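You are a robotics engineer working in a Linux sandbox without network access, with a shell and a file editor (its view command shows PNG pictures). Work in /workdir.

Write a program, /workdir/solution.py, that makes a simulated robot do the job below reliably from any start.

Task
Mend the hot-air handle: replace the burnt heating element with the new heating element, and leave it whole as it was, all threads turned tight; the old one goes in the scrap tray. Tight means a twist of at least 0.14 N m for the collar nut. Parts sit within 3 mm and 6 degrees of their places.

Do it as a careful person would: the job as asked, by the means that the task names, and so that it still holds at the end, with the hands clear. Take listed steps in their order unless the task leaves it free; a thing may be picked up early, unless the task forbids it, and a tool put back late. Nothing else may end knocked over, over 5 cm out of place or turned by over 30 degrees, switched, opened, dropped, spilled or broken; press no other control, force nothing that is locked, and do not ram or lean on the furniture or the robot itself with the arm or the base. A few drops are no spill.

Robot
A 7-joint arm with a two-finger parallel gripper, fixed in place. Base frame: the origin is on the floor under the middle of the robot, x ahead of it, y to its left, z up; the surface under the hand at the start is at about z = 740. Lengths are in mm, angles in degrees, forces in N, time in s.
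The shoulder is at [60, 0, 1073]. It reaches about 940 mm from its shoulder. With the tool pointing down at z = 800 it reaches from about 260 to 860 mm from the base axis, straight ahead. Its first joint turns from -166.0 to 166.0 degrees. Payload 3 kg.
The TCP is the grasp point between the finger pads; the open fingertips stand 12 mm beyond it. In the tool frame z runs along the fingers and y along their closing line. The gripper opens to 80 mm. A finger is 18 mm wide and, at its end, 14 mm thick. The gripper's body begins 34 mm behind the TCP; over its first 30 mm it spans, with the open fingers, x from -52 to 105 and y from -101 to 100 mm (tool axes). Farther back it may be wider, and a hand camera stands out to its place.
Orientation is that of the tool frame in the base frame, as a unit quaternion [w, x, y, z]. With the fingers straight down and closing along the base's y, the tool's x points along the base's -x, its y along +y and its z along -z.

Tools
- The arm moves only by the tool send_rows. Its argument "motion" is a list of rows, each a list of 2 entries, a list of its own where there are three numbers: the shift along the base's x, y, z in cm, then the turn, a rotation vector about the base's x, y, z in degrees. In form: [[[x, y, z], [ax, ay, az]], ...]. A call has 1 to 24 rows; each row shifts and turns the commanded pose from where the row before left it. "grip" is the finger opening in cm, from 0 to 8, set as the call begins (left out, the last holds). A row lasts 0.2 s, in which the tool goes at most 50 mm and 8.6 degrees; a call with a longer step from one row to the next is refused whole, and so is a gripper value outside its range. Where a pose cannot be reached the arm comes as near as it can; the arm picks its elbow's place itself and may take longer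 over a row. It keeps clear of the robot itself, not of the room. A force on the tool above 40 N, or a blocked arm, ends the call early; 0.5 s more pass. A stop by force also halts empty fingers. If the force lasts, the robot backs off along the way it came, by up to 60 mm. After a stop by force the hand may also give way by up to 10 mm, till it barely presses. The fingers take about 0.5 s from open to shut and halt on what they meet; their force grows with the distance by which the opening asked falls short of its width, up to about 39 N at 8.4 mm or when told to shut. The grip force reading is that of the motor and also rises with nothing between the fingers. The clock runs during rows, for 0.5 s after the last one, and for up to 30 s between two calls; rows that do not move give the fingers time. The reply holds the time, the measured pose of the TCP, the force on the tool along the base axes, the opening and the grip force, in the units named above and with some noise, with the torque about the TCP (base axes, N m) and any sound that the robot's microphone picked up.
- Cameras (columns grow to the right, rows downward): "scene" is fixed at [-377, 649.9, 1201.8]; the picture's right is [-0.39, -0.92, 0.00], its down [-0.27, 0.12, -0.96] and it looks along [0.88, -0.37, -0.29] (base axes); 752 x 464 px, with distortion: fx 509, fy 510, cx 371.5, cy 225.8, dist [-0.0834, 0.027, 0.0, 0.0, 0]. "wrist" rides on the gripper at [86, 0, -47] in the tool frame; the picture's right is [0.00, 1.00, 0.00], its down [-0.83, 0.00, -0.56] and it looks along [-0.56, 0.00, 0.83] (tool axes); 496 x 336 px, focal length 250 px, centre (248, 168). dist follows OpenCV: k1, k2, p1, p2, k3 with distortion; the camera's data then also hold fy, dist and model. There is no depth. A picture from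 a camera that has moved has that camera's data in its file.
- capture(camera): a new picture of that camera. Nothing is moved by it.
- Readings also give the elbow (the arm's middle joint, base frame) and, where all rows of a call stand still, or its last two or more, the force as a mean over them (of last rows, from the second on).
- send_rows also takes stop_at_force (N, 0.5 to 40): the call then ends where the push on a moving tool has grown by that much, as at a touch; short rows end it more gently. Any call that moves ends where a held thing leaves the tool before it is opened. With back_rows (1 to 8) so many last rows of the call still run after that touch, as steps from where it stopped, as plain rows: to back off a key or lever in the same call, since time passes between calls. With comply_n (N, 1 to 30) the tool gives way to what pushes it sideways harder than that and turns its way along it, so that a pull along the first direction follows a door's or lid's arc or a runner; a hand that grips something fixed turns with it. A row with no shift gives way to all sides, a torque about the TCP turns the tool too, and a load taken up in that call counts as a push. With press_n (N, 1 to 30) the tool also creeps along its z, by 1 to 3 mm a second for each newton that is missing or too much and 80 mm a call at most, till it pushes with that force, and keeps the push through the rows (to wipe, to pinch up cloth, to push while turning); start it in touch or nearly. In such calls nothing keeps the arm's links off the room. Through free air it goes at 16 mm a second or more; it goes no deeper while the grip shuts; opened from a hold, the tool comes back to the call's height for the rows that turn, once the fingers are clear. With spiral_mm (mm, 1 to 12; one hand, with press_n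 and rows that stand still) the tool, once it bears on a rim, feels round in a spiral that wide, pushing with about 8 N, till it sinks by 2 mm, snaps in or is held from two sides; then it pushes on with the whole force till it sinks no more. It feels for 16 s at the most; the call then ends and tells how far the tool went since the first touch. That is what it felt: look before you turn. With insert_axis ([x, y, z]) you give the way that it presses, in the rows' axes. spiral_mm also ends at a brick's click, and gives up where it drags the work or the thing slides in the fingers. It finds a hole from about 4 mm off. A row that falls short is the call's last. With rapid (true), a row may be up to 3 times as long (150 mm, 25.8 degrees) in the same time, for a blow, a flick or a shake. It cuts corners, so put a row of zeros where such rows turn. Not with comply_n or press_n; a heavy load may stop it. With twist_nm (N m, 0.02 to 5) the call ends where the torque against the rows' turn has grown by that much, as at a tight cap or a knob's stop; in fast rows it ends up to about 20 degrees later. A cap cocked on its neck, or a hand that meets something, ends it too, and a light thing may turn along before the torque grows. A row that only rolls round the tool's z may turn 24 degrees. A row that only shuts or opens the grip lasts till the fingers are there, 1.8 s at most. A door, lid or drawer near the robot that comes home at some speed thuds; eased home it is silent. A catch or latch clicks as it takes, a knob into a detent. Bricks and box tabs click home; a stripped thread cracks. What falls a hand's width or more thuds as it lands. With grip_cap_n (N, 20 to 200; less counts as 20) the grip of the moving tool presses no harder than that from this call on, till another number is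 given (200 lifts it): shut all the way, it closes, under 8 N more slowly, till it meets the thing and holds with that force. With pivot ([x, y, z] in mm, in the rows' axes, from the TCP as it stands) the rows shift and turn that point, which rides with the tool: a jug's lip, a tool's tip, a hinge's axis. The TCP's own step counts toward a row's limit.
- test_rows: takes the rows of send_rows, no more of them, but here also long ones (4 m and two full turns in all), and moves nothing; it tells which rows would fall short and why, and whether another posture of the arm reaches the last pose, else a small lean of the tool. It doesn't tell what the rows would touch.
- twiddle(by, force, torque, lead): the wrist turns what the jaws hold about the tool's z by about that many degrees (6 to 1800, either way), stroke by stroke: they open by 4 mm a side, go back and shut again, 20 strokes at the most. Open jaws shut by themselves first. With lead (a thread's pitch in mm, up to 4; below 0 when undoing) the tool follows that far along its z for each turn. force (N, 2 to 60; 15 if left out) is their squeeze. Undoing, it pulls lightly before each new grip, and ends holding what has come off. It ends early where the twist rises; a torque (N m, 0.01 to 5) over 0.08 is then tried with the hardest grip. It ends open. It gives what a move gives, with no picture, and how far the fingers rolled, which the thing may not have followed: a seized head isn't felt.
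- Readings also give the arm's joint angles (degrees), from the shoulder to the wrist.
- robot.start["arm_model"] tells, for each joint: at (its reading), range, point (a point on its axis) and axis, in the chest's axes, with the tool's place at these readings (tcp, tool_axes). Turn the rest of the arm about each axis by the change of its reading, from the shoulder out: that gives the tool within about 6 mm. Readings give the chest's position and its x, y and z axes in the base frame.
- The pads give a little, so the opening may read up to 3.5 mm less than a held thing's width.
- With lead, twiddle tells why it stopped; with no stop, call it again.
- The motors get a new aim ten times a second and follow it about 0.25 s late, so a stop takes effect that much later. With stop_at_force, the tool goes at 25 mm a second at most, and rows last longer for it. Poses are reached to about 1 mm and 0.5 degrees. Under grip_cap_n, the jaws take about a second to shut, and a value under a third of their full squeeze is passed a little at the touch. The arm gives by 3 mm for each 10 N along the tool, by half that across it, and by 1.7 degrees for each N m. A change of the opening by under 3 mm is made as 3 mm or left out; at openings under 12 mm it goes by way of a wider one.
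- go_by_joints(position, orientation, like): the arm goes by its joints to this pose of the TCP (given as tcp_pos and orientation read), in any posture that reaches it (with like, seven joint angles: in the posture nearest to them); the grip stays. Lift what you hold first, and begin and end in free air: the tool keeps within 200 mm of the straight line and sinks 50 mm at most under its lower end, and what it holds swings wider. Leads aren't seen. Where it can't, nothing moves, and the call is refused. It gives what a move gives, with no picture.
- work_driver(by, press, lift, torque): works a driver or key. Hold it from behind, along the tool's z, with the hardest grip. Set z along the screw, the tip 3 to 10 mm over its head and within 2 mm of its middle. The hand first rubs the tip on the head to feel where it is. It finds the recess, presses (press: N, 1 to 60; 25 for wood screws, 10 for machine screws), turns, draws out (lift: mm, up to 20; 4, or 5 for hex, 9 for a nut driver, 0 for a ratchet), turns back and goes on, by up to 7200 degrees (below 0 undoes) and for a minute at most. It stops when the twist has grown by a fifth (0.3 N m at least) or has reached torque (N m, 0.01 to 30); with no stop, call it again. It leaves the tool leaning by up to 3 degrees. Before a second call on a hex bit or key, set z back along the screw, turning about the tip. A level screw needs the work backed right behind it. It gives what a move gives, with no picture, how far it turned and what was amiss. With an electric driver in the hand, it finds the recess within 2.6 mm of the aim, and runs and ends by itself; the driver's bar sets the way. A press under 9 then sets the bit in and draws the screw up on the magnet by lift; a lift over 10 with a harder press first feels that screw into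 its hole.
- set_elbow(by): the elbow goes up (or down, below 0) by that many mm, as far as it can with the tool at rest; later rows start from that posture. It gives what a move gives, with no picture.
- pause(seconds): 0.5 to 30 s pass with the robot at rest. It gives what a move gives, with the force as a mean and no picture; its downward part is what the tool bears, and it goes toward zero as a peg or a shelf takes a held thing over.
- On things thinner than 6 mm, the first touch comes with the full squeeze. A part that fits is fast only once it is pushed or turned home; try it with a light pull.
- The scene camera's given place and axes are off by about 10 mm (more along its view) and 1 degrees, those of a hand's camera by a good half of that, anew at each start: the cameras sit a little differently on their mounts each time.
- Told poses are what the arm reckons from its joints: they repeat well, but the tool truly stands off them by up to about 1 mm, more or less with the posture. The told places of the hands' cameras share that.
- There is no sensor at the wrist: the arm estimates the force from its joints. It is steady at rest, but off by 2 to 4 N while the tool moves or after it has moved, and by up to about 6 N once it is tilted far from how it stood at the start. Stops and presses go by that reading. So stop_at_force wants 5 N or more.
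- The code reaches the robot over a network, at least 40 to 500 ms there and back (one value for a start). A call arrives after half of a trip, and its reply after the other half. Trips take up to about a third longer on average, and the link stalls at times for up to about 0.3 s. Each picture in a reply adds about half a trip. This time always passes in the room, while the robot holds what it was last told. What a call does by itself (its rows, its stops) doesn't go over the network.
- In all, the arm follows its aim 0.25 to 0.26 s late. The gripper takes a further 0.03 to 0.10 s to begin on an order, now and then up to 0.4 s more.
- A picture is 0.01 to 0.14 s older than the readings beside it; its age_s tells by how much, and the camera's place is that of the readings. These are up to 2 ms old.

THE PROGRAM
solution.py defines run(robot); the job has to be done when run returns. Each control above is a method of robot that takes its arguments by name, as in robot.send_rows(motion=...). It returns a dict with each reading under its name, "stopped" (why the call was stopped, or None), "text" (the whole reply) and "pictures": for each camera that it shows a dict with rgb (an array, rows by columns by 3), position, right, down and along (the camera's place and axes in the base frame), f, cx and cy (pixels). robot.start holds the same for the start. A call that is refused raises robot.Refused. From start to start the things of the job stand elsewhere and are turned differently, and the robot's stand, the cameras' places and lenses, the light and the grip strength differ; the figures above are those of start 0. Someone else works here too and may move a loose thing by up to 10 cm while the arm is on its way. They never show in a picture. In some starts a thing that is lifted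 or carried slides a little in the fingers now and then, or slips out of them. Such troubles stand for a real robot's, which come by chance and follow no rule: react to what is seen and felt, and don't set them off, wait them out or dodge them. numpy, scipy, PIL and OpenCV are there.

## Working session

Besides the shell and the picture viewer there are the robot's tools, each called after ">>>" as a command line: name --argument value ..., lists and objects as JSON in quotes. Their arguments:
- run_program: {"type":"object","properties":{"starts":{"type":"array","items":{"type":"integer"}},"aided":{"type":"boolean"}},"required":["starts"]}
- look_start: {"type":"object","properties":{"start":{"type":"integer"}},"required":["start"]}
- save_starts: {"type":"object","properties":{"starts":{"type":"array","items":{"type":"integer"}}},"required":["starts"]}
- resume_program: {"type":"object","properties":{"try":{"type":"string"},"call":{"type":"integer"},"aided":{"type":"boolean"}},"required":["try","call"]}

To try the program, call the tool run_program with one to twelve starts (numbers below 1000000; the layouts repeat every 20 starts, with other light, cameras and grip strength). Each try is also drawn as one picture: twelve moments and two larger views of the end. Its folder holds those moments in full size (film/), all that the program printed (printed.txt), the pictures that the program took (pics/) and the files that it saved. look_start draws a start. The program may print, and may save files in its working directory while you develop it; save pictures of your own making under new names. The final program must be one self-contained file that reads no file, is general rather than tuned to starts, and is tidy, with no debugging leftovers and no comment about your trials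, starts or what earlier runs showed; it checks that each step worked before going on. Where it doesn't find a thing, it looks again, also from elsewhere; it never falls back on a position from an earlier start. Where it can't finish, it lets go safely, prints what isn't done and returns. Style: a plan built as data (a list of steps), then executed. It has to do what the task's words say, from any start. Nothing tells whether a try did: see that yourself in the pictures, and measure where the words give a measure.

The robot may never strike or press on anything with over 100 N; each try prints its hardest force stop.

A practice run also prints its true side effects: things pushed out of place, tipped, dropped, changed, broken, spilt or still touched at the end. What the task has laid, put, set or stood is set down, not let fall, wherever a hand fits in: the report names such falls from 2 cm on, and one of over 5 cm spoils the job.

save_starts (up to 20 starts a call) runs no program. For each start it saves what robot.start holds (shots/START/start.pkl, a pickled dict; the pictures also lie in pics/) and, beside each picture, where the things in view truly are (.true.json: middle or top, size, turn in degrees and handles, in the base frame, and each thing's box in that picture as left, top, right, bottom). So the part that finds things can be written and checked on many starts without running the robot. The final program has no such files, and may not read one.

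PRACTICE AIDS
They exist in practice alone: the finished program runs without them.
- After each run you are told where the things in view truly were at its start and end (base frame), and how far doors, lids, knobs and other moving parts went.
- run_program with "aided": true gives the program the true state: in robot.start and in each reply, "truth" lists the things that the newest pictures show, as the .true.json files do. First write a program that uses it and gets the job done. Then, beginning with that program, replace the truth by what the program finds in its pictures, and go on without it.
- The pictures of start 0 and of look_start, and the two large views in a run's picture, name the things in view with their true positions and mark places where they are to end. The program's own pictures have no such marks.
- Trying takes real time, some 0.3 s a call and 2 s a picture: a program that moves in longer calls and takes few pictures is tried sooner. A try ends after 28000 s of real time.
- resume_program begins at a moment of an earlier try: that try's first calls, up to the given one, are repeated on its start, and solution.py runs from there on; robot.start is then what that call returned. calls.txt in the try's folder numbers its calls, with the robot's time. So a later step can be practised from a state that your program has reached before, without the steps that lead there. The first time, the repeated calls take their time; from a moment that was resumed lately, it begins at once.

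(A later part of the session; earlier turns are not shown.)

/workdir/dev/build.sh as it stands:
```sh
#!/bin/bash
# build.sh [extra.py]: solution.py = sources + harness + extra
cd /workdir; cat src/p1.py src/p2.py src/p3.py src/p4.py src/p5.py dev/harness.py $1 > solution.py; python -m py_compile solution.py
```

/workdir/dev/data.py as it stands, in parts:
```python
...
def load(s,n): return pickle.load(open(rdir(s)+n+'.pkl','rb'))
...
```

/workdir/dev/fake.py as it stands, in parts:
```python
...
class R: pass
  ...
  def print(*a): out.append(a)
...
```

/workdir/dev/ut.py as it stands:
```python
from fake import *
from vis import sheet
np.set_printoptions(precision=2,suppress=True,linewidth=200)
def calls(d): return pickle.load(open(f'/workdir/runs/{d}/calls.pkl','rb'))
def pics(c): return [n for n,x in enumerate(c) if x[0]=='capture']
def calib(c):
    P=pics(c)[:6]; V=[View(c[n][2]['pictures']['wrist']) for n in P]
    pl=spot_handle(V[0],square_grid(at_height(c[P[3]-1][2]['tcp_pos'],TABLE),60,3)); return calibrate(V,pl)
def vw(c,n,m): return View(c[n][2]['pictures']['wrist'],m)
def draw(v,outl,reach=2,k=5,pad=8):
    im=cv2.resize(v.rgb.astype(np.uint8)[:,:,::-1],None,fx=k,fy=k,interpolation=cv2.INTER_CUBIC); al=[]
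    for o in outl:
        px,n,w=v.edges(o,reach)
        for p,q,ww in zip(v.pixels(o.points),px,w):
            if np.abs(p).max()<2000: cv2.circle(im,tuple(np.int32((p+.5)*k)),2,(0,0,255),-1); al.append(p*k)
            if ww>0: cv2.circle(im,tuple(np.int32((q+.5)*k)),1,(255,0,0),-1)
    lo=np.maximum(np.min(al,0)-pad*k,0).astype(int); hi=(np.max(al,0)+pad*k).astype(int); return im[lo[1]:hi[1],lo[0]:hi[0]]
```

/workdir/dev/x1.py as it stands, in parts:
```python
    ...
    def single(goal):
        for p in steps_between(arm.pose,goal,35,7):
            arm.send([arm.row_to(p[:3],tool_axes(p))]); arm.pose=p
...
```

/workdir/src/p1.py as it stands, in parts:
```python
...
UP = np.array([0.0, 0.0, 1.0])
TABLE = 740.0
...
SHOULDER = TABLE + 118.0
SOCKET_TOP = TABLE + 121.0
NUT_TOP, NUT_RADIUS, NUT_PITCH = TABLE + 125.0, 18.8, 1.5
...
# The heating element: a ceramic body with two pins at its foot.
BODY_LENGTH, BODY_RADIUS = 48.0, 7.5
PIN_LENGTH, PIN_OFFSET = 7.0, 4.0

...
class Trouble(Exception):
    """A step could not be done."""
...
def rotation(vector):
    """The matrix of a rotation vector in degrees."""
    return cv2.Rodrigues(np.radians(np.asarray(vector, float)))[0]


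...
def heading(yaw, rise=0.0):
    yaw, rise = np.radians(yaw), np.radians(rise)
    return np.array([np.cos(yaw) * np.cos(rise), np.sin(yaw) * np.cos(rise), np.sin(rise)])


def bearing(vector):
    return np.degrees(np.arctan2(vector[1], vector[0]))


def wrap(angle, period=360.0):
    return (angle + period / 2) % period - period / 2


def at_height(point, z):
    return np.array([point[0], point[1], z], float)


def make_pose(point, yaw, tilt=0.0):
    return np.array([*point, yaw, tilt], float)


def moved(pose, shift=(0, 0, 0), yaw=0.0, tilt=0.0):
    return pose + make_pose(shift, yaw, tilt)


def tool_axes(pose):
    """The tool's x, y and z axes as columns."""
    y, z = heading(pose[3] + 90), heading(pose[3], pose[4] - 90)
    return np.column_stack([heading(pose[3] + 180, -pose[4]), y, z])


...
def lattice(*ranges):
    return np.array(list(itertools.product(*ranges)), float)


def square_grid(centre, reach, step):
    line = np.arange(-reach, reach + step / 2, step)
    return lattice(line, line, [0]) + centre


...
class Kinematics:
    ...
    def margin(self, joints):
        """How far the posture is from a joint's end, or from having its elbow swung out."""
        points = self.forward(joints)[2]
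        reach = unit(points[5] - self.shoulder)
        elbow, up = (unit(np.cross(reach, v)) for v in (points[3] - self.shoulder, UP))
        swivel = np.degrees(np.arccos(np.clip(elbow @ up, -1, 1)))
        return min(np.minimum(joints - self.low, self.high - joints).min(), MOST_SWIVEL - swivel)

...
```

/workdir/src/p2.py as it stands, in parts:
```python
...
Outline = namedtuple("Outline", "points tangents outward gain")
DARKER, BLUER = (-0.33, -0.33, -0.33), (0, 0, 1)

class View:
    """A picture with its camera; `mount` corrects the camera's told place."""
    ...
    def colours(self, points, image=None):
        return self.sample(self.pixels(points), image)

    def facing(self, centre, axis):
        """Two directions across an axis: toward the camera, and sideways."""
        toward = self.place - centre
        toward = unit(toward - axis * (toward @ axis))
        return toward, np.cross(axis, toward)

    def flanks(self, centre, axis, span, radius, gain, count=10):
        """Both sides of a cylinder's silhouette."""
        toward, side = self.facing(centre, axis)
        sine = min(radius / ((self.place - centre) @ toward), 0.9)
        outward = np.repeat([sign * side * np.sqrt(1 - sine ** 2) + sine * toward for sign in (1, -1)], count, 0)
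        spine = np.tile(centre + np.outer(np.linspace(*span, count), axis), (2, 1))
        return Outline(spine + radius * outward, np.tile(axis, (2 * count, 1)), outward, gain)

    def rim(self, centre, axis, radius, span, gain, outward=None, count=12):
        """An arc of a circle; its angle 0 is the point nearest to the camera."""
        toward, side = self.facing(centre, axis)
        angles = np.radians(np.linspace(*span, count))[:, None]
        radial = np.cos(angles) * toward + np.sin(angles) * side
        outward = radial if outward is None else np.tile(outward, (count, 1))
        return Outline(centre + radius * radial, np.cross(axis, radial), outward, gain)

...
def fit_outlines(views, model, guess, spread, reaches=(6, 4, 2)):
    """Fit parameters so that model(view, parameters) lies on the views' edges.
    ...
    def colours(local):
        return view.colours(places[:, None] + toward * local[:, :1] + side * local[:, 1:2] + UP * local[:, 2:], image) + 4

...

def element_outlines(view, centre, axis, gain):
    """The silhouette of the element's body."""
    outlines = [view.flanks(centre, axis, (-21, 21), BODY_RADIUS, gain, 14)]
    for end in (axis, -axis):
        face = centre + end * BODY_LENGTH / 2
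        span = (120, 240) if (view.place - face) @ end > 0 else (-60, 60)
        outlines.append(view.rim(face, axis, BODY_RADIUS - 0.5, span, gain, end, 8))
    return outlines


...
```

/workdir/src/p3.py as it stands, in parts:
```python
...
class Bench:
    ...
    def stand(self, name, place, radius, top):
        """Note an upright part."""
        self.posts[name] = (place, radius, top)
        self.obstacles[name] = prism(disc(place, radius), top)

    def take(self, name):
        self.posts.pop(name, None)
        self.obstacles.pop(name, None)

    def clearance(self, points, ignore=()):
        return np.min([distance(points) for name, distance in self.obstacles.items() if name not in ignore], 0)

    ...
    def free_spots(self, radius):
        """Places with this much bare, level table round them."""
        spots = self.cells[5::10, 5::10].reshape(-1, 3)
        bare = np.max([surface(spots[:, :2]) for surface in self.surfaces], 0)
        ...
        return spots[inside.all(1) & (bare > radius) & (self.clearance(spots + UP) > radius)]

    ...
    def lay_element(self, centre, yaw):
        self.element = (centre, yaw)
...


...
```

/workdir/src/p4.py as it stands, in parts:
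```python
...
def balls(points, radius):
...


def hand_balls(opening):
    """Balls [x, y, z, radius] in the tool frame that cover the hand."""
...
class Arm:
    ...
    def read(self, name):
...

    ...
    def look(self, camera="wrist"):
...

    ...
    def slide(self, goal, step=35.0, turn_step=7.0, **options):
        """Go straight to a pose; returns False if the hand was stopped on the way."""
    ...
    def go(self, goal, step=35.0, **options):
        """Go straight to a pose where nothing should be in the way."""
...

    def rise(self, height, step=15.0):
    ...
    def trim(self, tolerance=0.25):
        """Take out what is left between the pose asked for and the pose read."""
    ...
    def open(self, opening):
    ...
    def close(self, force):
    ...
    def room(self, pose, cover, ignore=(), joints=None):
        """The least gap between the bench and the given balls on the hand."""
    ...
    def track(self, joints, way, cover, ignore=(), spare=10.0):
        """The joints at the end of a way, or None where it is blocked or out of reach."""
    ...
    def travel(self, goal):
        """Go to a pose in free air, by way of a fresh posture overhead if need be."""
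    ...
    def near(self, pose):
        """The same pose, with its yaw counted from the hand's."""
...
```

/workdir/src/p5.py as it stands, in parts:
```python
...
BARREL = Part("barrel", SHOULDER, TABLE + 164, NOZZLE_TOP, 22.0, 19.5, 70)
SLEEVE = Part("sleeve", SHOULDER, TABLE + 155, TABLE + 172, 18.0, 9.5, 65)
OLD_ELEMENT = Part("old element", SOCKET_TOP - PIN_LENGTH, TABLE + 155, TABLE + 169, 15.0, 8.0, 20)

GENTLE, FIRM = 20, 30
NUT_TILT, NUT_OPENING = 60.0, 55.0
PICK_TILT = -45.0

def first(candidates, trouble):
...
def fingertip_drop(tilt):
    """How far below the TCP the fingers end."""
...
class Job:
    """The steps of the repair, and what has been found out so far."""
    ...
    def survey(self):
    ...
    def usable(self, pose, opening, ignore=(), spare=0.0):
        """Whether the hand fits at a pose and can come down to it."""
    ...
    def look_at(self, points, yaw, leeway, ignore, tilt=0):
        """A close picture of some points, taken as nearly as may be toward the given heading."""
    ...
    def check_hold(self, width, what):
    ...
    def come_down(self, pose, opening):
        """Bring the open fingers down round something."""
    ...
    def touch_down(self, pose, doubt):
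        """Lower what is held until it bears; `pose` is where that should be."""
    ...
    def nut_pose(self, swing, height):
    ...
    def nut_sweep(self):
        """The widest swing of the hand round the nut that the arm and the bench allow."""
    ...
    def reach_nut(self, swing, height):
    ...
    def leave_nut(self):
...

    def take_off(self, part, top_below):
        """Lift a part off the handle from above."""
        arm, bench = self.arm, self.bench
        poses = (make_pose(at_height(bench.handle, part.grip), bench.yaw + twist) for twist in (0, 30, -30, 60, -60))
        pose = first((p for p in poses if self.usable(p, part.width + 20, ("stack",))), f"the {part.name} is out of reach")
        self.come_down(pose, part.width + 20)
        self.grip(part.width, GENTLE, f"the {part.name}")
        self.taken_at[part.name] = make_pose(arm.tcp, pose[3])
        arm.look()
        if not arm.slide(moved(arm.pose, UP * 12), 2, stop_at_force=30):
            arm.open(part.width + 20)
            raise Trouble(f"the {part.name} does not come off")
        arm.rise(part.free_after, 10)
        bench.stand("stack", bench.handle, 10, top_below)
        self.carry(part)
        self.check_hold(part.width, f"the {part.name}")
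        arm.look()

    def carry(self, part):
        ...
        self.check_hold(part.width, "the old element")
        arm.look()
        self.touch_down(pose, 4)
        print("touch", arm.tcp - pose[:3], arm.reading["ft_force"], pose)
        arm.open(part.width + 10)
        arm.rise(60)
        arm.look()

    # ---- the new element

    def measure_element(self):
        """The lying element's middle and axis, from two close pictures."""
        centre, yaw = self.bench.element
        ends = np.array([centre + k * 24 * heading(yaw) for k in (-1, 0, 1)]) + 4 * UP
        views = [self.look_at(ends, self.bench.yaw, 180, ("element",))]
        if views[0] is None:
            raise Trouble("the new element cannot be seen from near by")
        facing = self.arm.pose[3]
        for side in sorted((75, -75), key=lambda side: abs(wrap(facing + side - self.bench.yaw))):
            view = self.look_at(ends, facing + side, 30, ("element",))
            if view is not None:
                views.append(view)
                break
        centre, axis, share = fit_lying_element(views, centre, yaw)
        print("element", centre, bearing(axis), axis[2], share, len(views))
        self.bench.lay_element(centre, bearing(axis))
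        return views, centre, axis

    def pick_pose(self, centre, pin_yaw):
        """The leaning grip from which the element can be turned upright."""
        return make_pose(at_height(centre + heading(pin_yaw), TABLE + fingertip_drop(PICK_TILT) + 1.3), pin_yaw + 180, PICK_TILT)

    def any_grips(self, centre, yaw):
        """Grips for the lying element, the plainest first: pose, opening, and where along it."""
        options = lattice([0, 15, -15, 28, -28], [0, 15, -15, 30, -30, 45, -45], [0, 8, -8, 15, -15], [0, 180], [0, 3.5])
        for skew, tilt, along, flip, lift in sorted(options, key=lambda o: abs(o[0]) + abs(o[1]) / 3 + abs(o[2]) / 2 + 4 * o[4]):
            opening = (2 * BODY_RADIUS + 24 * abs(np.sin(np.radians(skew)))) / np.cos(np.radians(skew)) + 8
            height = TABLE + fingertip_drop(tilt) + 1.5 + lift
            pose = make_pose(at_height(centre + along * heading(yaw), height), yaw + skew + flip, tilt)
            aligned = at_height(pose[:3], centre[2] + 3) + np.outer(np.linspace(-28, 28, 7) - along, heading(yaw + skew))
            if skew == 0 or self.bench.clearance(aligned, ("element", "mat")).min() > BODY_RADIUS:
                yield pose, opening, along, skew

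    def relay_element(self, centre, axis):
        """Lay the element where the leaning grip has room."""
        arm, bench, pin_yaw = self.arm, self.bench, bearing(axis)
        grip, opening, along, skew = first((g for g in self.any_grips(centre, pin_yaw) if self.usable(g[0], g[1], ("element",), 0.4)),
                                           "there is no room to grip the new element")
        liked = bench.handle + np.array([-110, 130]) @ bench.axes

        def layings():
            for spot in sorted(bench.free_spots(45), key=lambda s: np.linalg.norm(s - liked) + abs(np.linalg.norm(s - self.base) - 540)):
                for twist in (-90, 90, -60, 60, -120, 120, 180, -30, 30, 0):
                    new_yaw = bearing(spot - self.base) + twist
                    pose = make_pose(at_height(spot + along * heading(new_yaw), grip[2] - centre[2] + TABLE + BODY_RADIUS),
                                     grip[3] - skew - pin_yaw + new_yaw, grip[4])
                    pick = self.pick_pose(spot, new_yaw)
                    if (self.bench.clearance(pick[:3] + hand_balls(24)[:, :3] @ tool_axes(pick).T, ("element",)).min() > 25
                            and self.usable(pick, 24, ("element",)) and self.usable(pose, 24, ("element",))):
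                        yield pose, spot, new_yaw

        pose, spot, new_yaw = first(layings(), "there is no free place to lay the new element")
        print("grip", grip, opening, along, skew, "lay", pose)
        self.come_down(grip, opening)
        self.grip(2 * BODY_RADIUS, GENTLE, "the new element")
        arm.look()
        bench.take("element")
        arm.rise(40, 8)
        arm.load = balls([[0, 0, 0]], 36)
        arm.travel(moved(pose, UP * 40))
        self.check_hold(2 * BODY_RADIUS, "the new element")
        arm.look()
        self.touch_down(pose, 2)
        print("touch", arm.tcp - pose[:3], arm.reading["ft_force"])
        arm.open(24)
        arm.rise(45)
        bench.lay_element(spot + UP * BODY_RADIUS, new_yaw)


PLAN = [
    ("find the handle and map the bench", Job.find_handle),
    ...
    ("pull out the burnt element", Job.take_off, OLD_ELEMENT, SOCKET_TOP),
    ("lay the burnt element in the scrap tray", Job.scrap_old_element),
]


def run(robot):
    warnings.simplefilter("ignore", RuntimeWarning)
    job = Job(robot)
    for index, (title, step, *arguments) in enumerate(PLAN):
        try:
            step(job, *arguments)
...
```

View /workdir/dev/m0.png

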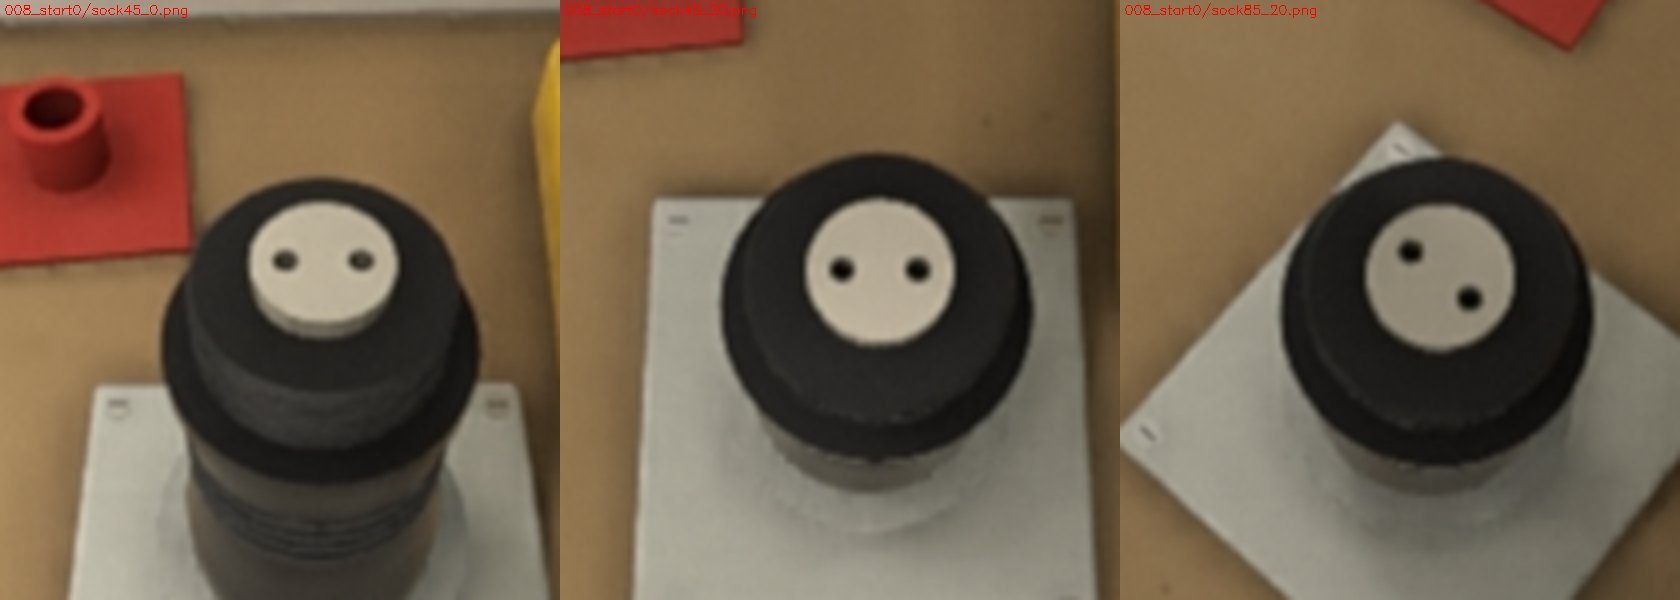

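View /workdir/dev/m1.png

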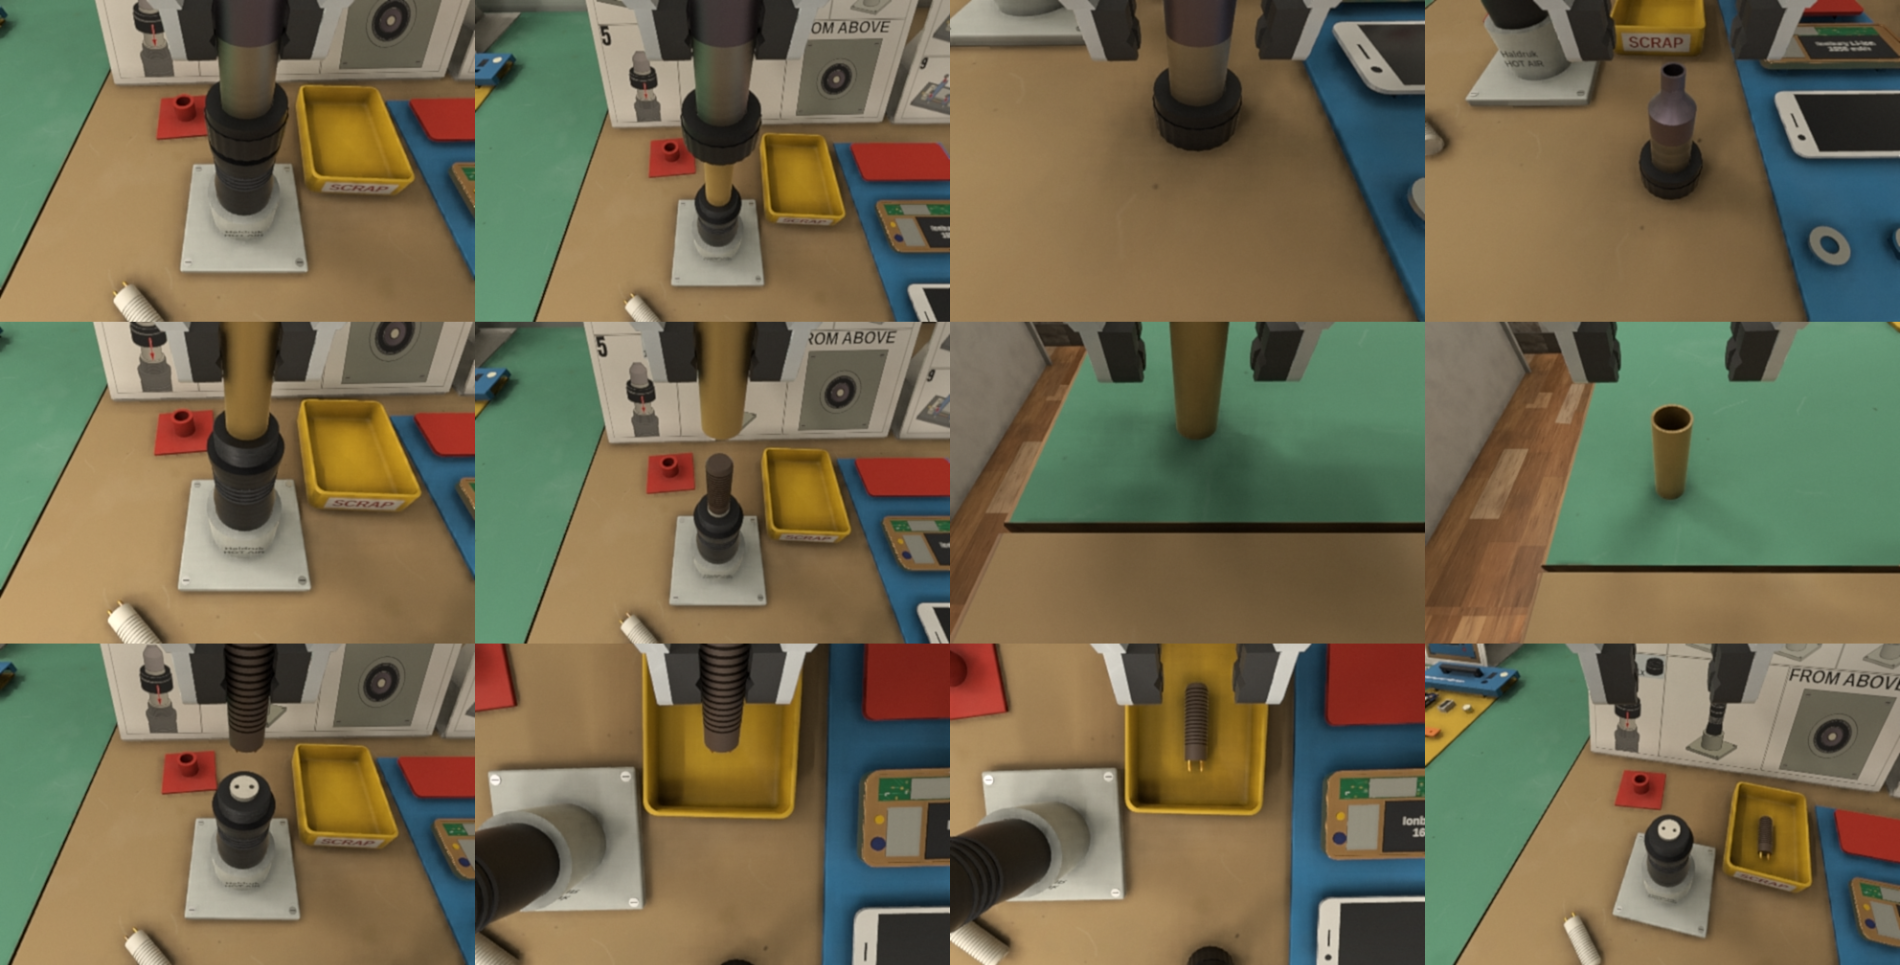

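```bash
cd /workdir; python - <<'E'
p='src/p2.py'; s=open(p).read()
i=s.index('def element_outlines')
s=s[:i]+'''def socket_outlines(view, top):
    return [view.rim(top, UP, BODY_RADIUS, (100, 260), BLUER),
            view.rim(at_height(top, top[2] + SHOULDER - SOCKET_TOP), UP, BODY_RADIUS, (-80, 80), BLUER)]


def fit_socket(views, top, yaw=None):
    """The middle of the socket's top, the heading through its holes, and the share of the outline found."""
    def holes(top, yaw):
        return [top + side * PIN_OFFSET * heading(yaw) for side in (1, -1)]

    def model(view, values):
        return socket_outlines(view, values[:3]) + [view.rim(hole, UP, HOLE_RADIUS, (0, 315), DARKER, count=8)
                                                    for hole in holes(values[:3], values[3])]

    top, _ = fit_outlines(views, socket_outlines, top, np.array([3, 3, 1.0]), (8, 4, 2))
    if yaw is None:
        yaw = min(range(0, 180, 3), key=lambda yaw: sum(view.colours(np.array(holes(top, yaw))).sum() for view in views))
    values, share = fit_outlines(views, model, [*top, yaw], np.array([1, 1, 1, 4.0]), (1.5, 1.5))
    return values[:3], values[3], share


def body_outlines(view, centre, axis, span=(-20, 22)):
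    """The silhouette of the new element's body; the axis points to the pins."""
    outlines = [view.flanks(centre, axis, span, BODY_RADIUS, BLUER, 14)]
    for end, radius in ((axis, BODY_RADIUS), (-axis, TOP_RADIUS)):
        face = centre + end * BODY_LENGTH / 2
        outlines.append(view.rim(face, axis, radius, (120, 240) if (view.place - face) @ end > 0 else (-60, 60), BLUER, end, 8))
    return outlines


def pin_outlines(view, centre, axis, across):
    return [view.flanks(centre + axis * BODY_LENGTH / 2 + side * PIN_OFFSET * across, axis, (2.5, 5.5), PIN_RADIUS, GOLDEN, 5)
            for side in (1, -1)]


def pin_evidence(view, centre, axis, across):
    """How much more golden than their sides the two pins' places are."""
    side = view.facing(centre, axis)[1]
    local = lattice([-PIN_OFFSET, PIN_OFFSET], BODY_LENGTH / 2 + np.arange(3, 6.6, 0.5), [-2.2, 0, 2.2])
    gold = np.nan_to_num(view.colours(centre + local @ [across, axis, side]) @ GOLDEN).reshape(2, -1, 3)
    return np.sqrt(np.maximum(gold[..., 1] - np.maximum(gold[..., 0], gold[..., 2]), 0)).mean()


def lying_frame(values):
    """Middle, axis and pin-to-pin direction from [x, y, z, yaw, rise, roll]."""
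    axis = heading(*values[3:5])
    return values[:3], axis, rotation(axis * values[5]) @ heading(values[3] + 90)


def fit_body(views, values, spread, reaches):
    """Fit all but the roll."""
    found, share = fit_outlines(views, lambda view, x: body_outlines(view, x[:3], heading(*x[3:])), values[:5],
                                np.array(spread, float), reaches)
    return np.r_[found, values[5]], share


def fit_element(views, values, spread):
    """Fit body and pins together, from near by."""
    def model(view, x):
        centre, axis, across = lying_frame(x)
        return body_outlines(view, centre, axis) + pin_outlines(view, centre, axis, across)
    return fit_outlines(views, model, values, np.array(spread, float), (2, 1.5, 1.5))


def fit_lying_element(views, centre, yaw):
    """[x, y, z, yaw, rise, roll] of an element that lies roughly there, or None."""
    guesses = []
    for flip in (0, 180):
        values, share = fit_body(views, [*centre, yaw + flip, 0, 0], [6, 6, 1.5, 6, 1], (12, 7, 4, 2))
        singles = [fit_body([view], values, [1, 1, 0.01, 1, 0.01], (3, 2))[0] for view in views]
        for roll in range(-90, 90, 5):
            evidence = np.mean([pin_evidence(view, *lying_frame(np.r_[single[:5], roll])) for view, single in zip(views, singles)])
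            guesses.append((evidence, share, [*values[:5], roll]))
    evidence, share, values = max(guesses)
    print("lying", np.array(values), round(evidence, 2), round(share, 2), round(max(g[0] for g in guesses if abs(wrap(g[2][3] - values[3])) > 90), 2))  # dbg
    return np.array(values) if share > 0.5 and evidence > 1 else None
'''
s=s.replace("DARKER, BLUER = (-0.33, -0.33, -0.33), (0, 0, 1)","DARKER, BLUER, GOLDEN = (-0.33, -0.33, -0.33), (0, 0, 1), (0.7, 0, -0.7)")
open(p,'w').write(s)
p='src/p1.py'; s=open(p).read()
s=s.replace("""BODY_LENGTH, BODY_RADIUS = 48.0, 7.5
PIN_LENGTH, PIN_OFFSET = 7.0, 4.0""","""BODY_LENGTH, BODY_RADIUS, TOP_RADIUS = 48.0, 7.5, 5.8
PIN_LENGTH, PIN_OFFSET, PIN_RADIUS, HOLE_RADIUS = 7.0, 4.0, 1.05, 1.3""")
open(p,'w').write(s)
E
cd dev; cat > g6.py <<'E'
from ut import *
c=calls('019_start0'); m,H,yaw,sh=calib(c)
for ns,g in (((187,189),(228,415,100)),((208,210),(112,541,170)),((187,),(228,415,100)),((210,),(112,541,170))):
    t=time.time(); print(fit_lying_element([vw(c,n,m) for n in ns],np.array([g[0],g[1],747.5]),g[2]),time.time()-t)
for ns in ((165,),(181,183,185),(183,)):
    print(fit_socket([vw(c,n,m) for n in ns],at_height(H,861)))
for n in ('sock45_0','sock45_20','sock85_20'):
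    print(fit_socket([View(pickle.load(open(f'../runs/008_start0/{n}.pkl','rb'))['pic'],m)],at_height(H,861)))
E
python g6.py
```

```text
lying [224.27 417.39 747.06  94.38  -0.21   0.  ] 3.98 0.89 0.07
[224.27 417.39 747.06  94.38  -0.21   0.  ] 0.3142068386077881
lying [116.46 537.34 747.36 174.48   0.38   0.  ] 7.58 0.88 0.28
[116.46 537.34 747.36 174.48   0.38   0.  ] 0.33802175521850586
lying [224.45 417.53 746.8   95.07   0.34   0.  ] 2.22 0.89 0.14
[224.45 417.53 746.8   95.07   0.34   0.  ] 0.17638182640075684
lying [115.66 537.55 747.28 172.2   -3.72   0.  ] 5.42 0.89 0.29
[115.66 537.55 747.28 172.2   -3.72   0.  ] 0.17478656768798828
(array([325.34, 423.47, 863.87]), np.float64(134.58318458477814), np.float64(0.925))
(array([327.31, 425.3 , 861.15]), np.float64(135.20457757728252), np.float64(0.8916666666666667))
(array([327.01, 425.25, 861.66]), np.float64(134.92809479315932), np.float64(0.9))
(array([325.93, 424.32, 863.07]), np.float64(135.00319092783786), np.float64(0.95))
(array([326.7 , 424.87, 862.45]), np.float64(134.93933040553506), np.float64(0.9))
(array([327.14, 424.92, 861.93]), np.float64(135.214368992394), np.float64(0.95))
```

```bash
cd /workdir; python - <<'E'
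p='src/p5.py'; s=open(p).read()
i=s.index('    # ---- the new element'); j=s.index('PLAN = [')
new='''    # ---- the new element

    def locate_element(self):
        """[x, y, z, yaw, rise, roll] of the lying element, from two close pictures."""
        for attempt in range(3):
            if attempt or self.bench.element is None:
                self.survey()
            if self.bench.element is None:
                continue
            centre, yaw = self.bench.element
            ends = np.array([centre + k * 24 * heading(yaw) for k in (-1, 0, 1)]) + 4 * UP
            views = [self.look_at(ends, self.bench.yaw, 180, ("element",))]
            facing = self.arm.pose[3]
            for side in sorted((75, -75), key=lambda side: abs(wrap(facing + side - self.bench.yaw))):
                if views[0] is not None and len(views) < 2:
                    views += filter(None, [self.look_at(ends, facing + side, 30, ("element",))])
            lying = views[0] and fit_lying_element(views, centre, yaw)
            if lying is not None:
                self.bench.lay_element(lying[:3], lying[3])
                return lying
        raise Trouble("the new element was not found")

    def pick_way(self, centre, pin_yaw):
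        """Two viewpoints, a pose overhead and the leaning grip from which the element can be turned upright."""
        point = at_height(centre + PICK_ALONG * heading(pin_yaw), TABLE + fingertip_drop(PICK_TILT) + 1.3)
        grip = make_pose(point, pin_yaw + 180, PICK_TILT)
        views = [moved(grip, 32 * UP - 42 * heading(pin_yaw) + side * 30 * heading(pin_yaw + 90)) for side in (1, -1)]
        return [*views, moved(grip, 32 * UP), grip]

    def can_pick(self, centre, pin_yaw):
        way, cover = self.pick_way(centre, pin_yaw), hand_balls(PICK_OPENING + 16)
        if abs(centre[2] - TABLE - BODY_RADIUS) > 1.5 or min(self.arm.room(pose, cover, ("element",)) for pose in way) < 0:
            return False
        entry = self.arm.entry(way[0], cover)
        return entry is not None and self.arm.track(entry[2], way, cover, ("element",), 0) is not None

    def any_grips(self, centre, yaw):
        """Grips for the lying element, the plainest first: pose, opening, where along it, and skew."""
        options = lattice([0, 15, -15, 28, -28], [0, 15, -15, 30, -30, 45, -45], [0, 8, -8, 15, -15], [0, 180], [0, 3.5])
        for skew, tilt, along, flip, lift in sorted(options, key=lambda o: abs(o[0]) + abs(o[1]) / 3 + abs(o[2]) / 2 + 4 * o[4]):
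            opening = (2 * BODY_RADIUS + 24 * abs(np.sin(np.radians(skew)))) / np.cos(np.radians(skew)) + 8
            height = TABLE + fingertip_drop(tilt) + 1.5 + lift
            pose = make_pose(at_height(centre + along * heading(yaw), height), yaw + skew + flip, tilt)
            aligned = at_height(pose[:3], centre[2] + 3) + np.outer(np.linspace(-28, 28, 7) - along, heading(yaw + skew))
            if skew == 0 or self.bench.clearance(aligned, ("element", "mat")).min() > BODY_RADIUS:
                yield pose, opening, along, skew

    def relay_element(self, centre, pin_yaw):
        """Lay the element where the leaning grip has room."""
        arm, bench = self.arm, self.bench
        grip, opening, along, skew = first((g for g in self.any_grips(centre, pin_yaw) if self.usable(g[0], g[1], ("element",), 0.4)),
                                           "there is no room to grip the new element")
        liked = bench.handle + np.array([-110, 130]) @ bench.axes
        height = max(grip[2] - centre[2] + TABLE + BODY_RADIUS, TABLE + fingertip_drop(grip[4]) + 1.5)

        def layings():
            for spot in sorted(bench.free_spots(45), key=lambda s: np.linalg.norm(s - liked) + abs(np.linalg.norm(s - self.base) - 540)):
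                for twist in (-90, 90, -60, 60, -120, 120, 180, -30, 30, 0):
                    new_yaw = bearing(spot - self.base) + twist
                    pose = make_pose(at_height(spot + along * heading(new_yaw), height), grip[3] - skew - pin_yaw + new_yaw, grip[4])
                    pick = self.pick_way(spot, new_yaw)[-1]
                    if (self.bench.clearance(pick[:3] + hand_balls(PICK_OPENING)[:, :3] @ tool_axes(pick).T, ("element",)).min() > 25
                            and self.can_pick(spot + UP * BODY_RADIUS, new_yaw) and self.usable(pose, 24, ("element",))):
                        yield pose, spot, new_yaw

        pose, spot, new_yaw = first(layings(), "there is no free place to lay the new element")
        print("grip", grip, opening, along, skew, "lay", pose)  # dbg
        self.come_down(grip, opening)
        self.grip(2 * BODY_RADIUS, GENTLE, "the new element")
        arm.look()  # dbg
        bench.take("element")
        arm.rise(40, 8)
        arm.load = balls([[0, 0, 0]], 36)
        arm.travel(moved(pose, UP * 40))
        self.check_hold(2 * BODY_RADIUS, "the new element")
        arm.look()  # dbg
        self.touch_down(pose, 2)
        arm.open(24)
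        arm.rise(45)
        bench.lay_element(spot + UP * BODY_RADIUS, new_yaw)

    def find_holes(self):
        top = at_height(self.bench.handle, SOCKET_TOP)
        for yaw in (0, 90, -90):
            view = self.look_at([top], self.bench.yaw + yaw, 45, ("grip", "stack"), -20)
            if view is not None:
                _, self.holes, share = fit_socket([view], top)
                print("holes", self.holes - self.bench.yaw, share)  # dbg
                if share > 0.6:
                    return
        raise Trouble("the socket's holes were not seen")

    def plug_poses(self, held, socket):
        """Both poses in which the held element's pins just touch their holes."""
        centre, axis, across = held
        tilt = np.degrees(np.arctan2(axis[0], axis[2]))
        yaw = self.holes - bearing(tool_axes(make_pose(socket, 0, tilt)) @ across)
        for pose in (make_pose(socket, yaw, tilt), make_pose(socket, yaw + 180, tilt)):
            yield moved(pose, -tool_axes(pose) @ (centre + axis * (BODY_LENGTH / 2 + PIN_LENGTH)))

    def plug_pose(self, held):
        """The one of them in which the arm has more play, or None."""
        plays = []
        for pose in self.plug_poses(held, at_height(self.bench.handle, SOCKET_TOP)):
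            cover, way = hand_balls(PICK_OPENING), [moved(pose, UP * 40), moved(pose, -UP * PIN_LENGTH)]
            entry = self.arm.entry(way[0], cover)
            joints = entry and self.arm.track(entry[2], way, cover, ("stack",), 0)
            if joints is not None:
                plays.append((self.arm.kinematics.margin(joints), len(plays), pose))
        return max(plays)[2] if plays else None

    def in_hand(self, frame, tcp, axes):
        centre, axis, across = frame
        return (centre - tcp) @ axes, axis @ axes, across @ axes

    def pick_element(self):
        """Take the element so that both pins show apart, and the arm can bring them over their holes."""
        arm, lying = self.arm, self.locate_element()
        if not self.can_pick(lying[:3], lying[3]):
            self.relay_element(lying[:3], lying[3])
            lying = self.locate_element()
        views = []
        for pose in self.pick_way(lying[:3], lying[3])[:2]:
            arm.travel(pose)
            views.append(arm.look())
        lying = fit_lying_element(views, lying[:3], lying[3])
        if lying is None:
            raise Trouble("the new element is no longer where it was")
        lying, share = fit_element(views, lying, [1, 1, 1, 1, 0.2, 8])
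        print("stereo", lying, share)  # dbg
        grip = self.pick_way(lying[:3], lying[3])[-1]

        def suits(roll):
            return self.plug_pose(self.in_hand(lying_frame(np.r_[lying[:5], roll]), grip[:3], tool_axes(grip))) is not None

        rolls = sorted((55, -55, 35, -35), key=lambda roll: abs(wrap(roll - lying[5], 180)) - abs(roll))
        roll = first((r for r in rolls if suits(r - 15) and suits(r + 15)), "the socket is out of reach")
        # The nearer finger rolls the element over to the middle as the hand shuts.
        shift = -BODY_RADIUS * np.radians(wrap(roll - lying[5], 180)) * heading(lying[3] + 90)
        self.come_down(moved(grip, shift), PICK_OPENING + 2 * np.linalg.norm(shift))
        arm.look()  # dbg
        self.grip(2 * BODY_RADIUS, FULL, "the new element")
        lying = np.r_[lying[:3] + shift, lying[3:5], roll]
        print("want", lying, shift)  # dbg
        view = arm.look()
        lying = fit_held_element(view, lying)
        self.held = self.in_hand(lying_frame(lying), arm.tcp, arm.axes)
        print("held", *self.held)  # dbg
        self.bench.take("element")
        arm.rise(40, 8)
        arm.look()  # dbg
        arm.load = balls(self.held[0] + np.outer([-24, 0, 24], self.held[1]), 10)

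    def feel_in(self, touch, depth, doubt, fit, tries):
        """Lower what is held at spot after spot, the likeliest first, until it goes in."""
        arm, offsets = self.arm, square_grid(np.zeros(3), 3.5 * doubt, 0.1)
        belief = np.exp(-0.5 * (np.linalg.norm(offsets, axis=1) / doubt) ** 2)
        for _ in range(tries):
            arm.go(moved(touch, offsets[belief.argmax()] + UP * 2.5), 5)
            arm.trim()
            if arm.slide(moved(arm.pose, -UP * (2.5 + depth)), 0.6, stop_at_force=5):
                print("in", arm.tcp - touch[:3])  # dbg
                return True
            print("miss", arm.tcp - touch[:3])  # dbg
            missed = np.linalg.norm((offsets + touch[:3] - arm.tcp)[:, :2], axis=1)
            belief *= 1 - 0.9 * np.exp(-(missed / fit) ** 4)
            arm.go(make_pose(at_height(arm.tcp, touch[2] + 2.5), *touch[3:]), 5)
        return False

    def plug_element(self):
        arm, pose = self.arm, self.plug_pose(self.held)
        if pose is None:
            raise Trouble("the socket is out of reach")
        views = []
        for side in (1, -1):
            arm.travel(moved(pose, 35 * UP + side * 30 * heading(pose[3] + 90)))
            views.append(arm.look())
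        self.check_hold(2 * BODY_RADIUS, "the new element")
        socket, _, share = fit_socket(views, at_height(self.bench.handle, SOCKET_TOP), self.holes)
        print("socket", socket - self.bench.handle, _ - self.holes, share, pose)  # dbg
        pose = arm.near(min(self.plug_poses(self.held, socket), key=lambda other: abs(wrap(other[3] - pose[3]))))
        arm.go(moved(pose, 35 * UP))
        arm.go(moved(pose, 6 * UP), 8)
        arm.look()  # dbg
        if not self.feel_in(pose, 4.5, 0.7, 0.45, 30):
            raise Trouble("the pins did not find their holes")
        arm.look()  # dbg
        arm.open(PICK_OPENING)
        arm.look()  # dbg
        arm.go(moved(arm.pose, 10 * UP - 55 * tool_axes(arm.pose)[:, 2]), 12)
        self.bench.stand("stack", self.bench.handle, 10, OLD_ELEMENT.top + 2)

    def press_element(self):
        """Push on the element's top with the shut fingertips until it snaps home."""
        arm = self.arm
        pose = self.upright_pose(OLD_ELEMENT.top + fingertip_drop(0), 0)
        arm.travel(moved(pose, UP * 30))
        arm.close(GENTLE)
        arm.sounds.clear()
        self.touch_down(pose, 5)
        print("top", arm.tcp - pose[:3])  # dbg
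        before = arm.lift
        for _ in range(16):
            if "snap" in arm.sounds or arm.lift - before > 30:
                break
            arm.slide(moved(arm.pose, -UP * 1.0), 0.5)
        print("pressed", arm.sounds, arm.tcp - pose[:3])  # dbg
        arm.rise(40, 6)
        arm.look()  # dbg

    # ---- closing up

    def put_back(self, part, entry):
        """Fetch a parked part and slide it down over what stands on the handle."""
        arm, bench = self.arm, self.bench
        self.come_down(self.parked_at[part.name], part.width + 20)
        arm.look()  # dbg
        self.grip(part.width, GENTLE, f"the {part.name}")
        bench.take(part.name)
        arm.rise(40, 8)
        self.carry(part)
        seated = self.taken_at[part.name]
        touch = moved(seated, UP * (entry - part.foot))
        arm.travel(moved(touch, UP * 20))
        self.check_hold(part.width, f"the {part.name}")
        arm.look()  # dbg
        if not self.feel_in(arm.near(touch), 8, 0.8, 0.6, 20):
            raise Trouble(f"the {part.name} does not go on")
        self.touch_down(make_pose(at_height(arm.pose, seated[2]), *arm.pose[3:]), 3)
        print("seated", arm.tcp - seated[:3], arm.sounds[-4:])  # dbg
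        arm.open(part.width + 20)
        arm.rise(55)
        arm.look()  # dbg
        bench.stand("stack", bench.handle, 12, part.top)

    def tighten_nut(self):
        arm, (low, high) = self.arm, self.nut_sweep()
        height, turned = NUT_TOP - 0.5, 0
        self.reach_nut((low + high) / 2, height)
        while turned < 2200:
            arm.go(arm.near(self.nut_pose(high, height)))
            self.grip(2 * NUT_RADIUS - 0.5, GENTLE, "the collar nut")
            sink = NUT_PITCH * (high - low) / 360
            arm.slide(moved(arm.pose, -UP * 1.5))
            arm.slide(moved(arm.pose, -UP * sink, low - high))
            height, turned = max(height - sink, NUT_TOP - 5.5), turned + high - low
            held = arm.read("ft_torque")[2]
            arm.open(NUT_OPENING)
            twist = held - arm.read("ft_torque")[2]
            print("twist", turned, round(twist, 2))  # dbg
            if twist > 0.22:
                self.leave_nut()
                arm.look()  # dbg
                return
        self.leave_nut()
        raise Trouble("the collar nut does not get tight")


'''
s=s[:i]+new+s[j:]
s=s.replace('''    ("lay the burnt element in the scrap tray", Job.scrap_old_element),
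''','''    ("lay the burnt element in the scrap tray", Job.scrap_old_element),
    ("look how the socket's holes lie", Job.find_holes),
    ("pick up the new element", Job.pick_element),
    ("set its pins in the socket", Job.plug_element),
    ("press it home", Job.press_element),
    ("put the sleeve back", Job.put_back, SLEEVE, OLD_ELEMENT.top),
    ("put the barrel back", Job.put_back, BARREL, SLEEVE.top),
    ("screw the collar nut tight", Job.tighten_nut),
''')
s=s.replace("GENTLE, FIRM = 20, 30","GENTLE, FIRM, FULL = 20, 30, 200").replace("PICK_TILT = -45.0","PICK_TILT, PICK_ALONG, PICK_OPENING = -45.0, 4.0, 26.0")
s=s.replace('''        poses = (make_pose(at_height(bench.handle, part.grip), bench.yaw + twist) for twist in (0, 30, -30, 60, -60))
        pose = first((p for p in poses if self.usable(p, part.width + 20, ("stack",))), f"the {part.name} is out of reach")
''','''        pose = self.upright_pose(part.grip, part.width + 20)
''')
s=s.replace('''    def take_off(self''','''    def upright_pose(self, height, opening):
        """A pose with the fingers straight down over the handle."""
        poses = (make_pose(at_height(self.bench.handle, height), self.bench.yaw + twist) for twist in (0, 30, -30, 60, -60))
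        return first((p for p in poses if self.usable(p, opening, ("stack",))), "the handle is out of reach")

    def take_off(self''')
import re
s=re.sub(r'(\n\s+arm\.look\(\))\n',r'\1  # dbg\n',s); s=re.sub(r'(\n\s+arm\.look\(\))\n',r'\1  # dbg\n',s)
s=re.sub(r'(\n\s+print\("(touch|pull)".*\))\n',r'\1  # dbg\n',s)
open(p,'w').write(s)
p='src/p2.py'; s=open(p).read()
s+='''

def fit_held_element(view, values):
    """Fit where the fingers have rolled the element to; its height and its rise stay as they were."""
    values, _ = fit_body([view], values, [2, 2, 0.01, 1, 0.01], (6, 3, 2))
    rolls = values[5] + np.arange(-45, 46, 3)
    values[5] = max(rolls, key=lambda roll: pin_evidence(view, *lying_frame(np.r_[values[:5], roll])) - abs(roll - values[5]) / 100)
    values, share = fit_element([view], values, [1, 1, 0.01, 1, 0.01, 5])
    print("held fit", values, share)  # dbg
    return values
'''
open(p,'w').write(s)
E
echo "REPLAY=('/workdir/runs/019_start0',173)" > dev/rp.py; bash dev/build.sh dev/rp.py; sed -n 170,176p runs/019_start0/calls.txt; sed -n 1,4p runs/019_start0/calls.txt; wc -l runs/019_start0/calls.txt
```

```text
170 294.6 s send_rows
171 295.6 s send_rows
172 297.3 s send_rows
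173 297.5 s capture
174 300.2 s send_rows
175 300.4 s capture
176 302.9 s send_rows
1 3.2 s send_rows
2 3.4 s capture
3 6.0 s send_rows
4 6.2 s capture
210 runs/019_start0/calls.txt
```

>>> resume_program --try "019_start0" --call 173 --aided true

```text
start 0: the program ran to its end; ended at 352 s after 33 calls; force stops 0; side effects: none; picture: runs/020_start0/film.png
truly, at the start (base frame, mm): steel barrel middle [327.0, 426.0, 896.0], turned -45.0 degrees; new heating element middle [224.0, 421.0, 747.0], turned 5.0 degrees; collar nut middle [327.0, 426.0, 856.0], turned -45.0 degrees; scrap top [454.0, 408.0, 744.0], turned -48.0 degrees; new screen middle [449.0, 194.0, 752.0], turned -45.0 degrees; washer middle [376.0, 151.0, 752.0], turned -45.0 degrees; washer middle [346.0, 181.0, 752.0], turned -45.0 degrees; washer middle [406.0, 122.0, 752.0], turned -45.0 degrees
truly, at the end (base frame, mm): mica sleeve middle [43.0, 467.0, 767.0], turned 45.0 degrees; steel barrel middle [327.0, 269.0, 778.0], turned -45.0 degrees; new heating element middle [114.0, 533.0, 747.0], turned 114.0 degrees; collar nut middle [327.0, 269.0, 749.0], turned -29.0 degrees; burnt heating element middle [450.0, 403.0, 752.0], turned -47.0 degrees; scrap tray middle [454.0, 408.0, 754.0], turned -48.0 degrees; leaflet middle [552.0, 586.0, 873.0], turned -44.0 degrees; power bank lid middle [202.0, 983.0, 765.0], turned -45.0 degrees; washer middle [346.0, 181.0, 752.0], turned -45.0 degrees
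Stopped: the socket is out of reach. Not done: pick up the new element; set its pins in the socket; press it home; put the sleeve back; put the barrel back; screw the collar nut tight.
```

```bash
cd /workdir; grep "##" runs/020_start0/log.txt | tail -8; cat > dev/rep.py <<'E'
"""offline replay of a try's calls through the current sources: rep.py TRY [N]"""
import sys,pickle,os
d='/workdir/runs/'+sys.argv[1]
src=''.join(open(f'/workdir/src/p{i}.py').read() for i in (1,2,3,4,5))
open('/tmp/all.py','w').write(src); exec(compile(src,'/tmp/all.py','exec'))
np.set_printoptions(precision=2,suppress=True,linewidth=200)
class End(Exception): pass
class Rep:
    class Refused(Exception): pass
    def __init__(s,n=None): s.c=pickle.load(open(d+'/calls.pkl','rb'))[:n]; s.start=s.c[0][2]; s.n=0
    def __getattr__(s,name):
        def f(**k):
            s.n+=1
            if s.n>=len(s.c): raise End
            assert s.c[s.n][0]==name,(s.n,name,s.c[s.n][0]); return s.c[s.n][2]
        return f
_J=Job.__init__
def J(s,r): _J(s,r); globals()['job']=s
Job.__init__=J
def go(n=None):
    global R; R=Rep(n)
    try: run(R)
    except End: pass
if __name__=='__main__':
    go(int(sys.argv[2])+1 if len(sys.argv)>2 and sys.argv[2].isdigit() else None)
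    if sys.argv[-1].endswith('.py'): exec(open(sys.argv[-1]).read())
E
cat > /tmp/a.py <<'E'
lying=np.array([117.3,534.4,747.5,204,0,0]); grip=job.pick_way(lying[:3],lying[3])[-1]
for roll in range(-80,81,20):
    held=job.in_hand(lying_frame(np.r_[lying[:5],roll]), grip[:3], tool_axes(grip))
    print(roll,[p for p in job.plug_poses(held,at_height(job.bench.handle,861))], job.plug_pose(held))
p=list(job.plug_poses(held,at_height(job.bench.handle,861)))[0]; p=moved(p,-UP*7); c=hand_balls(26); P=p[:3]+c[:,:3]@tool_axes(p).T
print({k:round((f(P)-c[:,3]).min(),1) for k,f in job.bench.obstacles.items()})
E
python dev/rep.py 020_start0 /tmp/a.py | tail -12
```

```text
## touch [-0.  -0.2 -1.6] [-0.2, -2.5, 1.1] [453.8 407.2 776.9  43.3 -40. ]
## holes 89.77000192400953 0.9
## lying [224.4 417.5 747.1  94.8  -0.1   0. ] 1.89 0.94 0.05
## grip [223.7 425.5 756.4 109.8 -30. ] 29.959923324498188 8.0 15.0 lay [107.6 534.7 756.8 204.1 -30. ]
## lying [117.5 534.1 747.3 204.4   1.  -30. ] 8.9 0.91 0.43
## lying [116.8 533.8 747.3 204.2   0.2 -25. ] 8.11 1.0 0.29
## stereo [116.8 533.8 747.3 204.2   0.1 -25.4] 1.0
## Stopped: the socket is out of reach. Not done: pick up the new element; set its pins in the socket; press it home; put the sleeve back; put the barrel back; screw the collar nut tight.
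stereo [116.83 533.75 747.26 204.24   0.05 -25.39] 1.0
Stopped: the socket is out of reach. Not done: pick up the new element; set its pins in the socket; press it home; put the sleeve back; put the barrel back; screw the collar nut tight.
-80 [array([334.25, 420.12, 888.  , 144.84,  45.  ]), array([320.11, 430.08, 888.  , 324.84,  45.  ])] None
-60 [array([335.53, 422.84, 888.  , 164.84,  45.  ]), array([318.83, 427.36, 888.  , 344.84,  45.  ])] None
-40 [array([335.8 , 425.83, 888.  , 184.84,  45.  ]), array([318.56, 424.37, 888.  , 364.84,  45.  ])] None
-20 [array([335.03, 428.73, 888.  , 204.84,  45.  ]), array([319.33, 421.47, 888.  , 384.84,  45.  ])] None
0 [array([333.31, 431.2 , 888.  , 224.84,  45.  ]), array([321.05, 419.  , 888.  , 404.84,  45.  ])] None
20 [array([330.86, 432.93, 888.  , 244.84,  45.  ]), array([323.5 , 417.27, 888.  , 424.84,  45.  ])] None
40 [array([327.96, 433.71, 888.  , 264.84,  45.  ]), array([326.4 , 416.49, 888.  , 444.84,  45.  ])] None
60 [array([324.96, 433.46, 888.  , 284.84,  45.  ]), array([329.39, 416.74, 888.  , 464.84,  45.  ])] None
80 [array([322.24, 432.2 , 888.  , 304.84,  45.  ]), array([332.12, 418.  , 888.  , 484.84,  45.  ])] None
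{'plate': np.float64(97.2), 'stand': np.float64(83.2), 'grip': np.float64(-1.8), 'stack': np.float64(5.9), 'card': np.float64(121.6), 'tray': np.float64(112.6), 'tray floor': np.float64(135.0), 'mat': np.float64(96.3), 'cup': np.float64(99.8), 'clutter': np.float64(189.7), 'beyond': np.float64(292.2), 'barrel': np.float64(131.7), 'sleeve': np.float64(182.9), 'element': np.float64(127.4)}
```

```bash
cd /workdir; sed -i 's/way = hand_balls(PICK_OPENING), \[moved(pose, UP \* 40), moved(pose, -UP \* PIN_LENGTH)\]/way = hand_balls(PICK_OPENING), [moved(pose, UP * 40), moved(pose, -UP * 4)]/' src/p5.py; grep -n "UP \* 4)\]" src/p5.py; tail -3 runs/020_start0/calls.txt; tail -3 runs/020_start0/log.txt | cut -c1-80;  echo "REPLAY=('/workdir/runs/020_start0',206)" > dev/rp.py; bash dev/build.sh dev/rp.py
```

```text
370:            cover, way = hand_balls(PICK_OPENING), [moved(pose, UP * 40), moved(pose, -UP * 4)]
204 350.6 s capture
205 351.9 s send_rows
206 352.1 s capture
## lying [116.8 533.8 747.3 204.2   0.2 -25. ] 8.11 1.0 0.29
## stereo [116.8 533.8 747.3 204.2   0.1 -25.4] 1.0
## Stopped: the socket is out of reach. Not done: pick up the new element; set i
```

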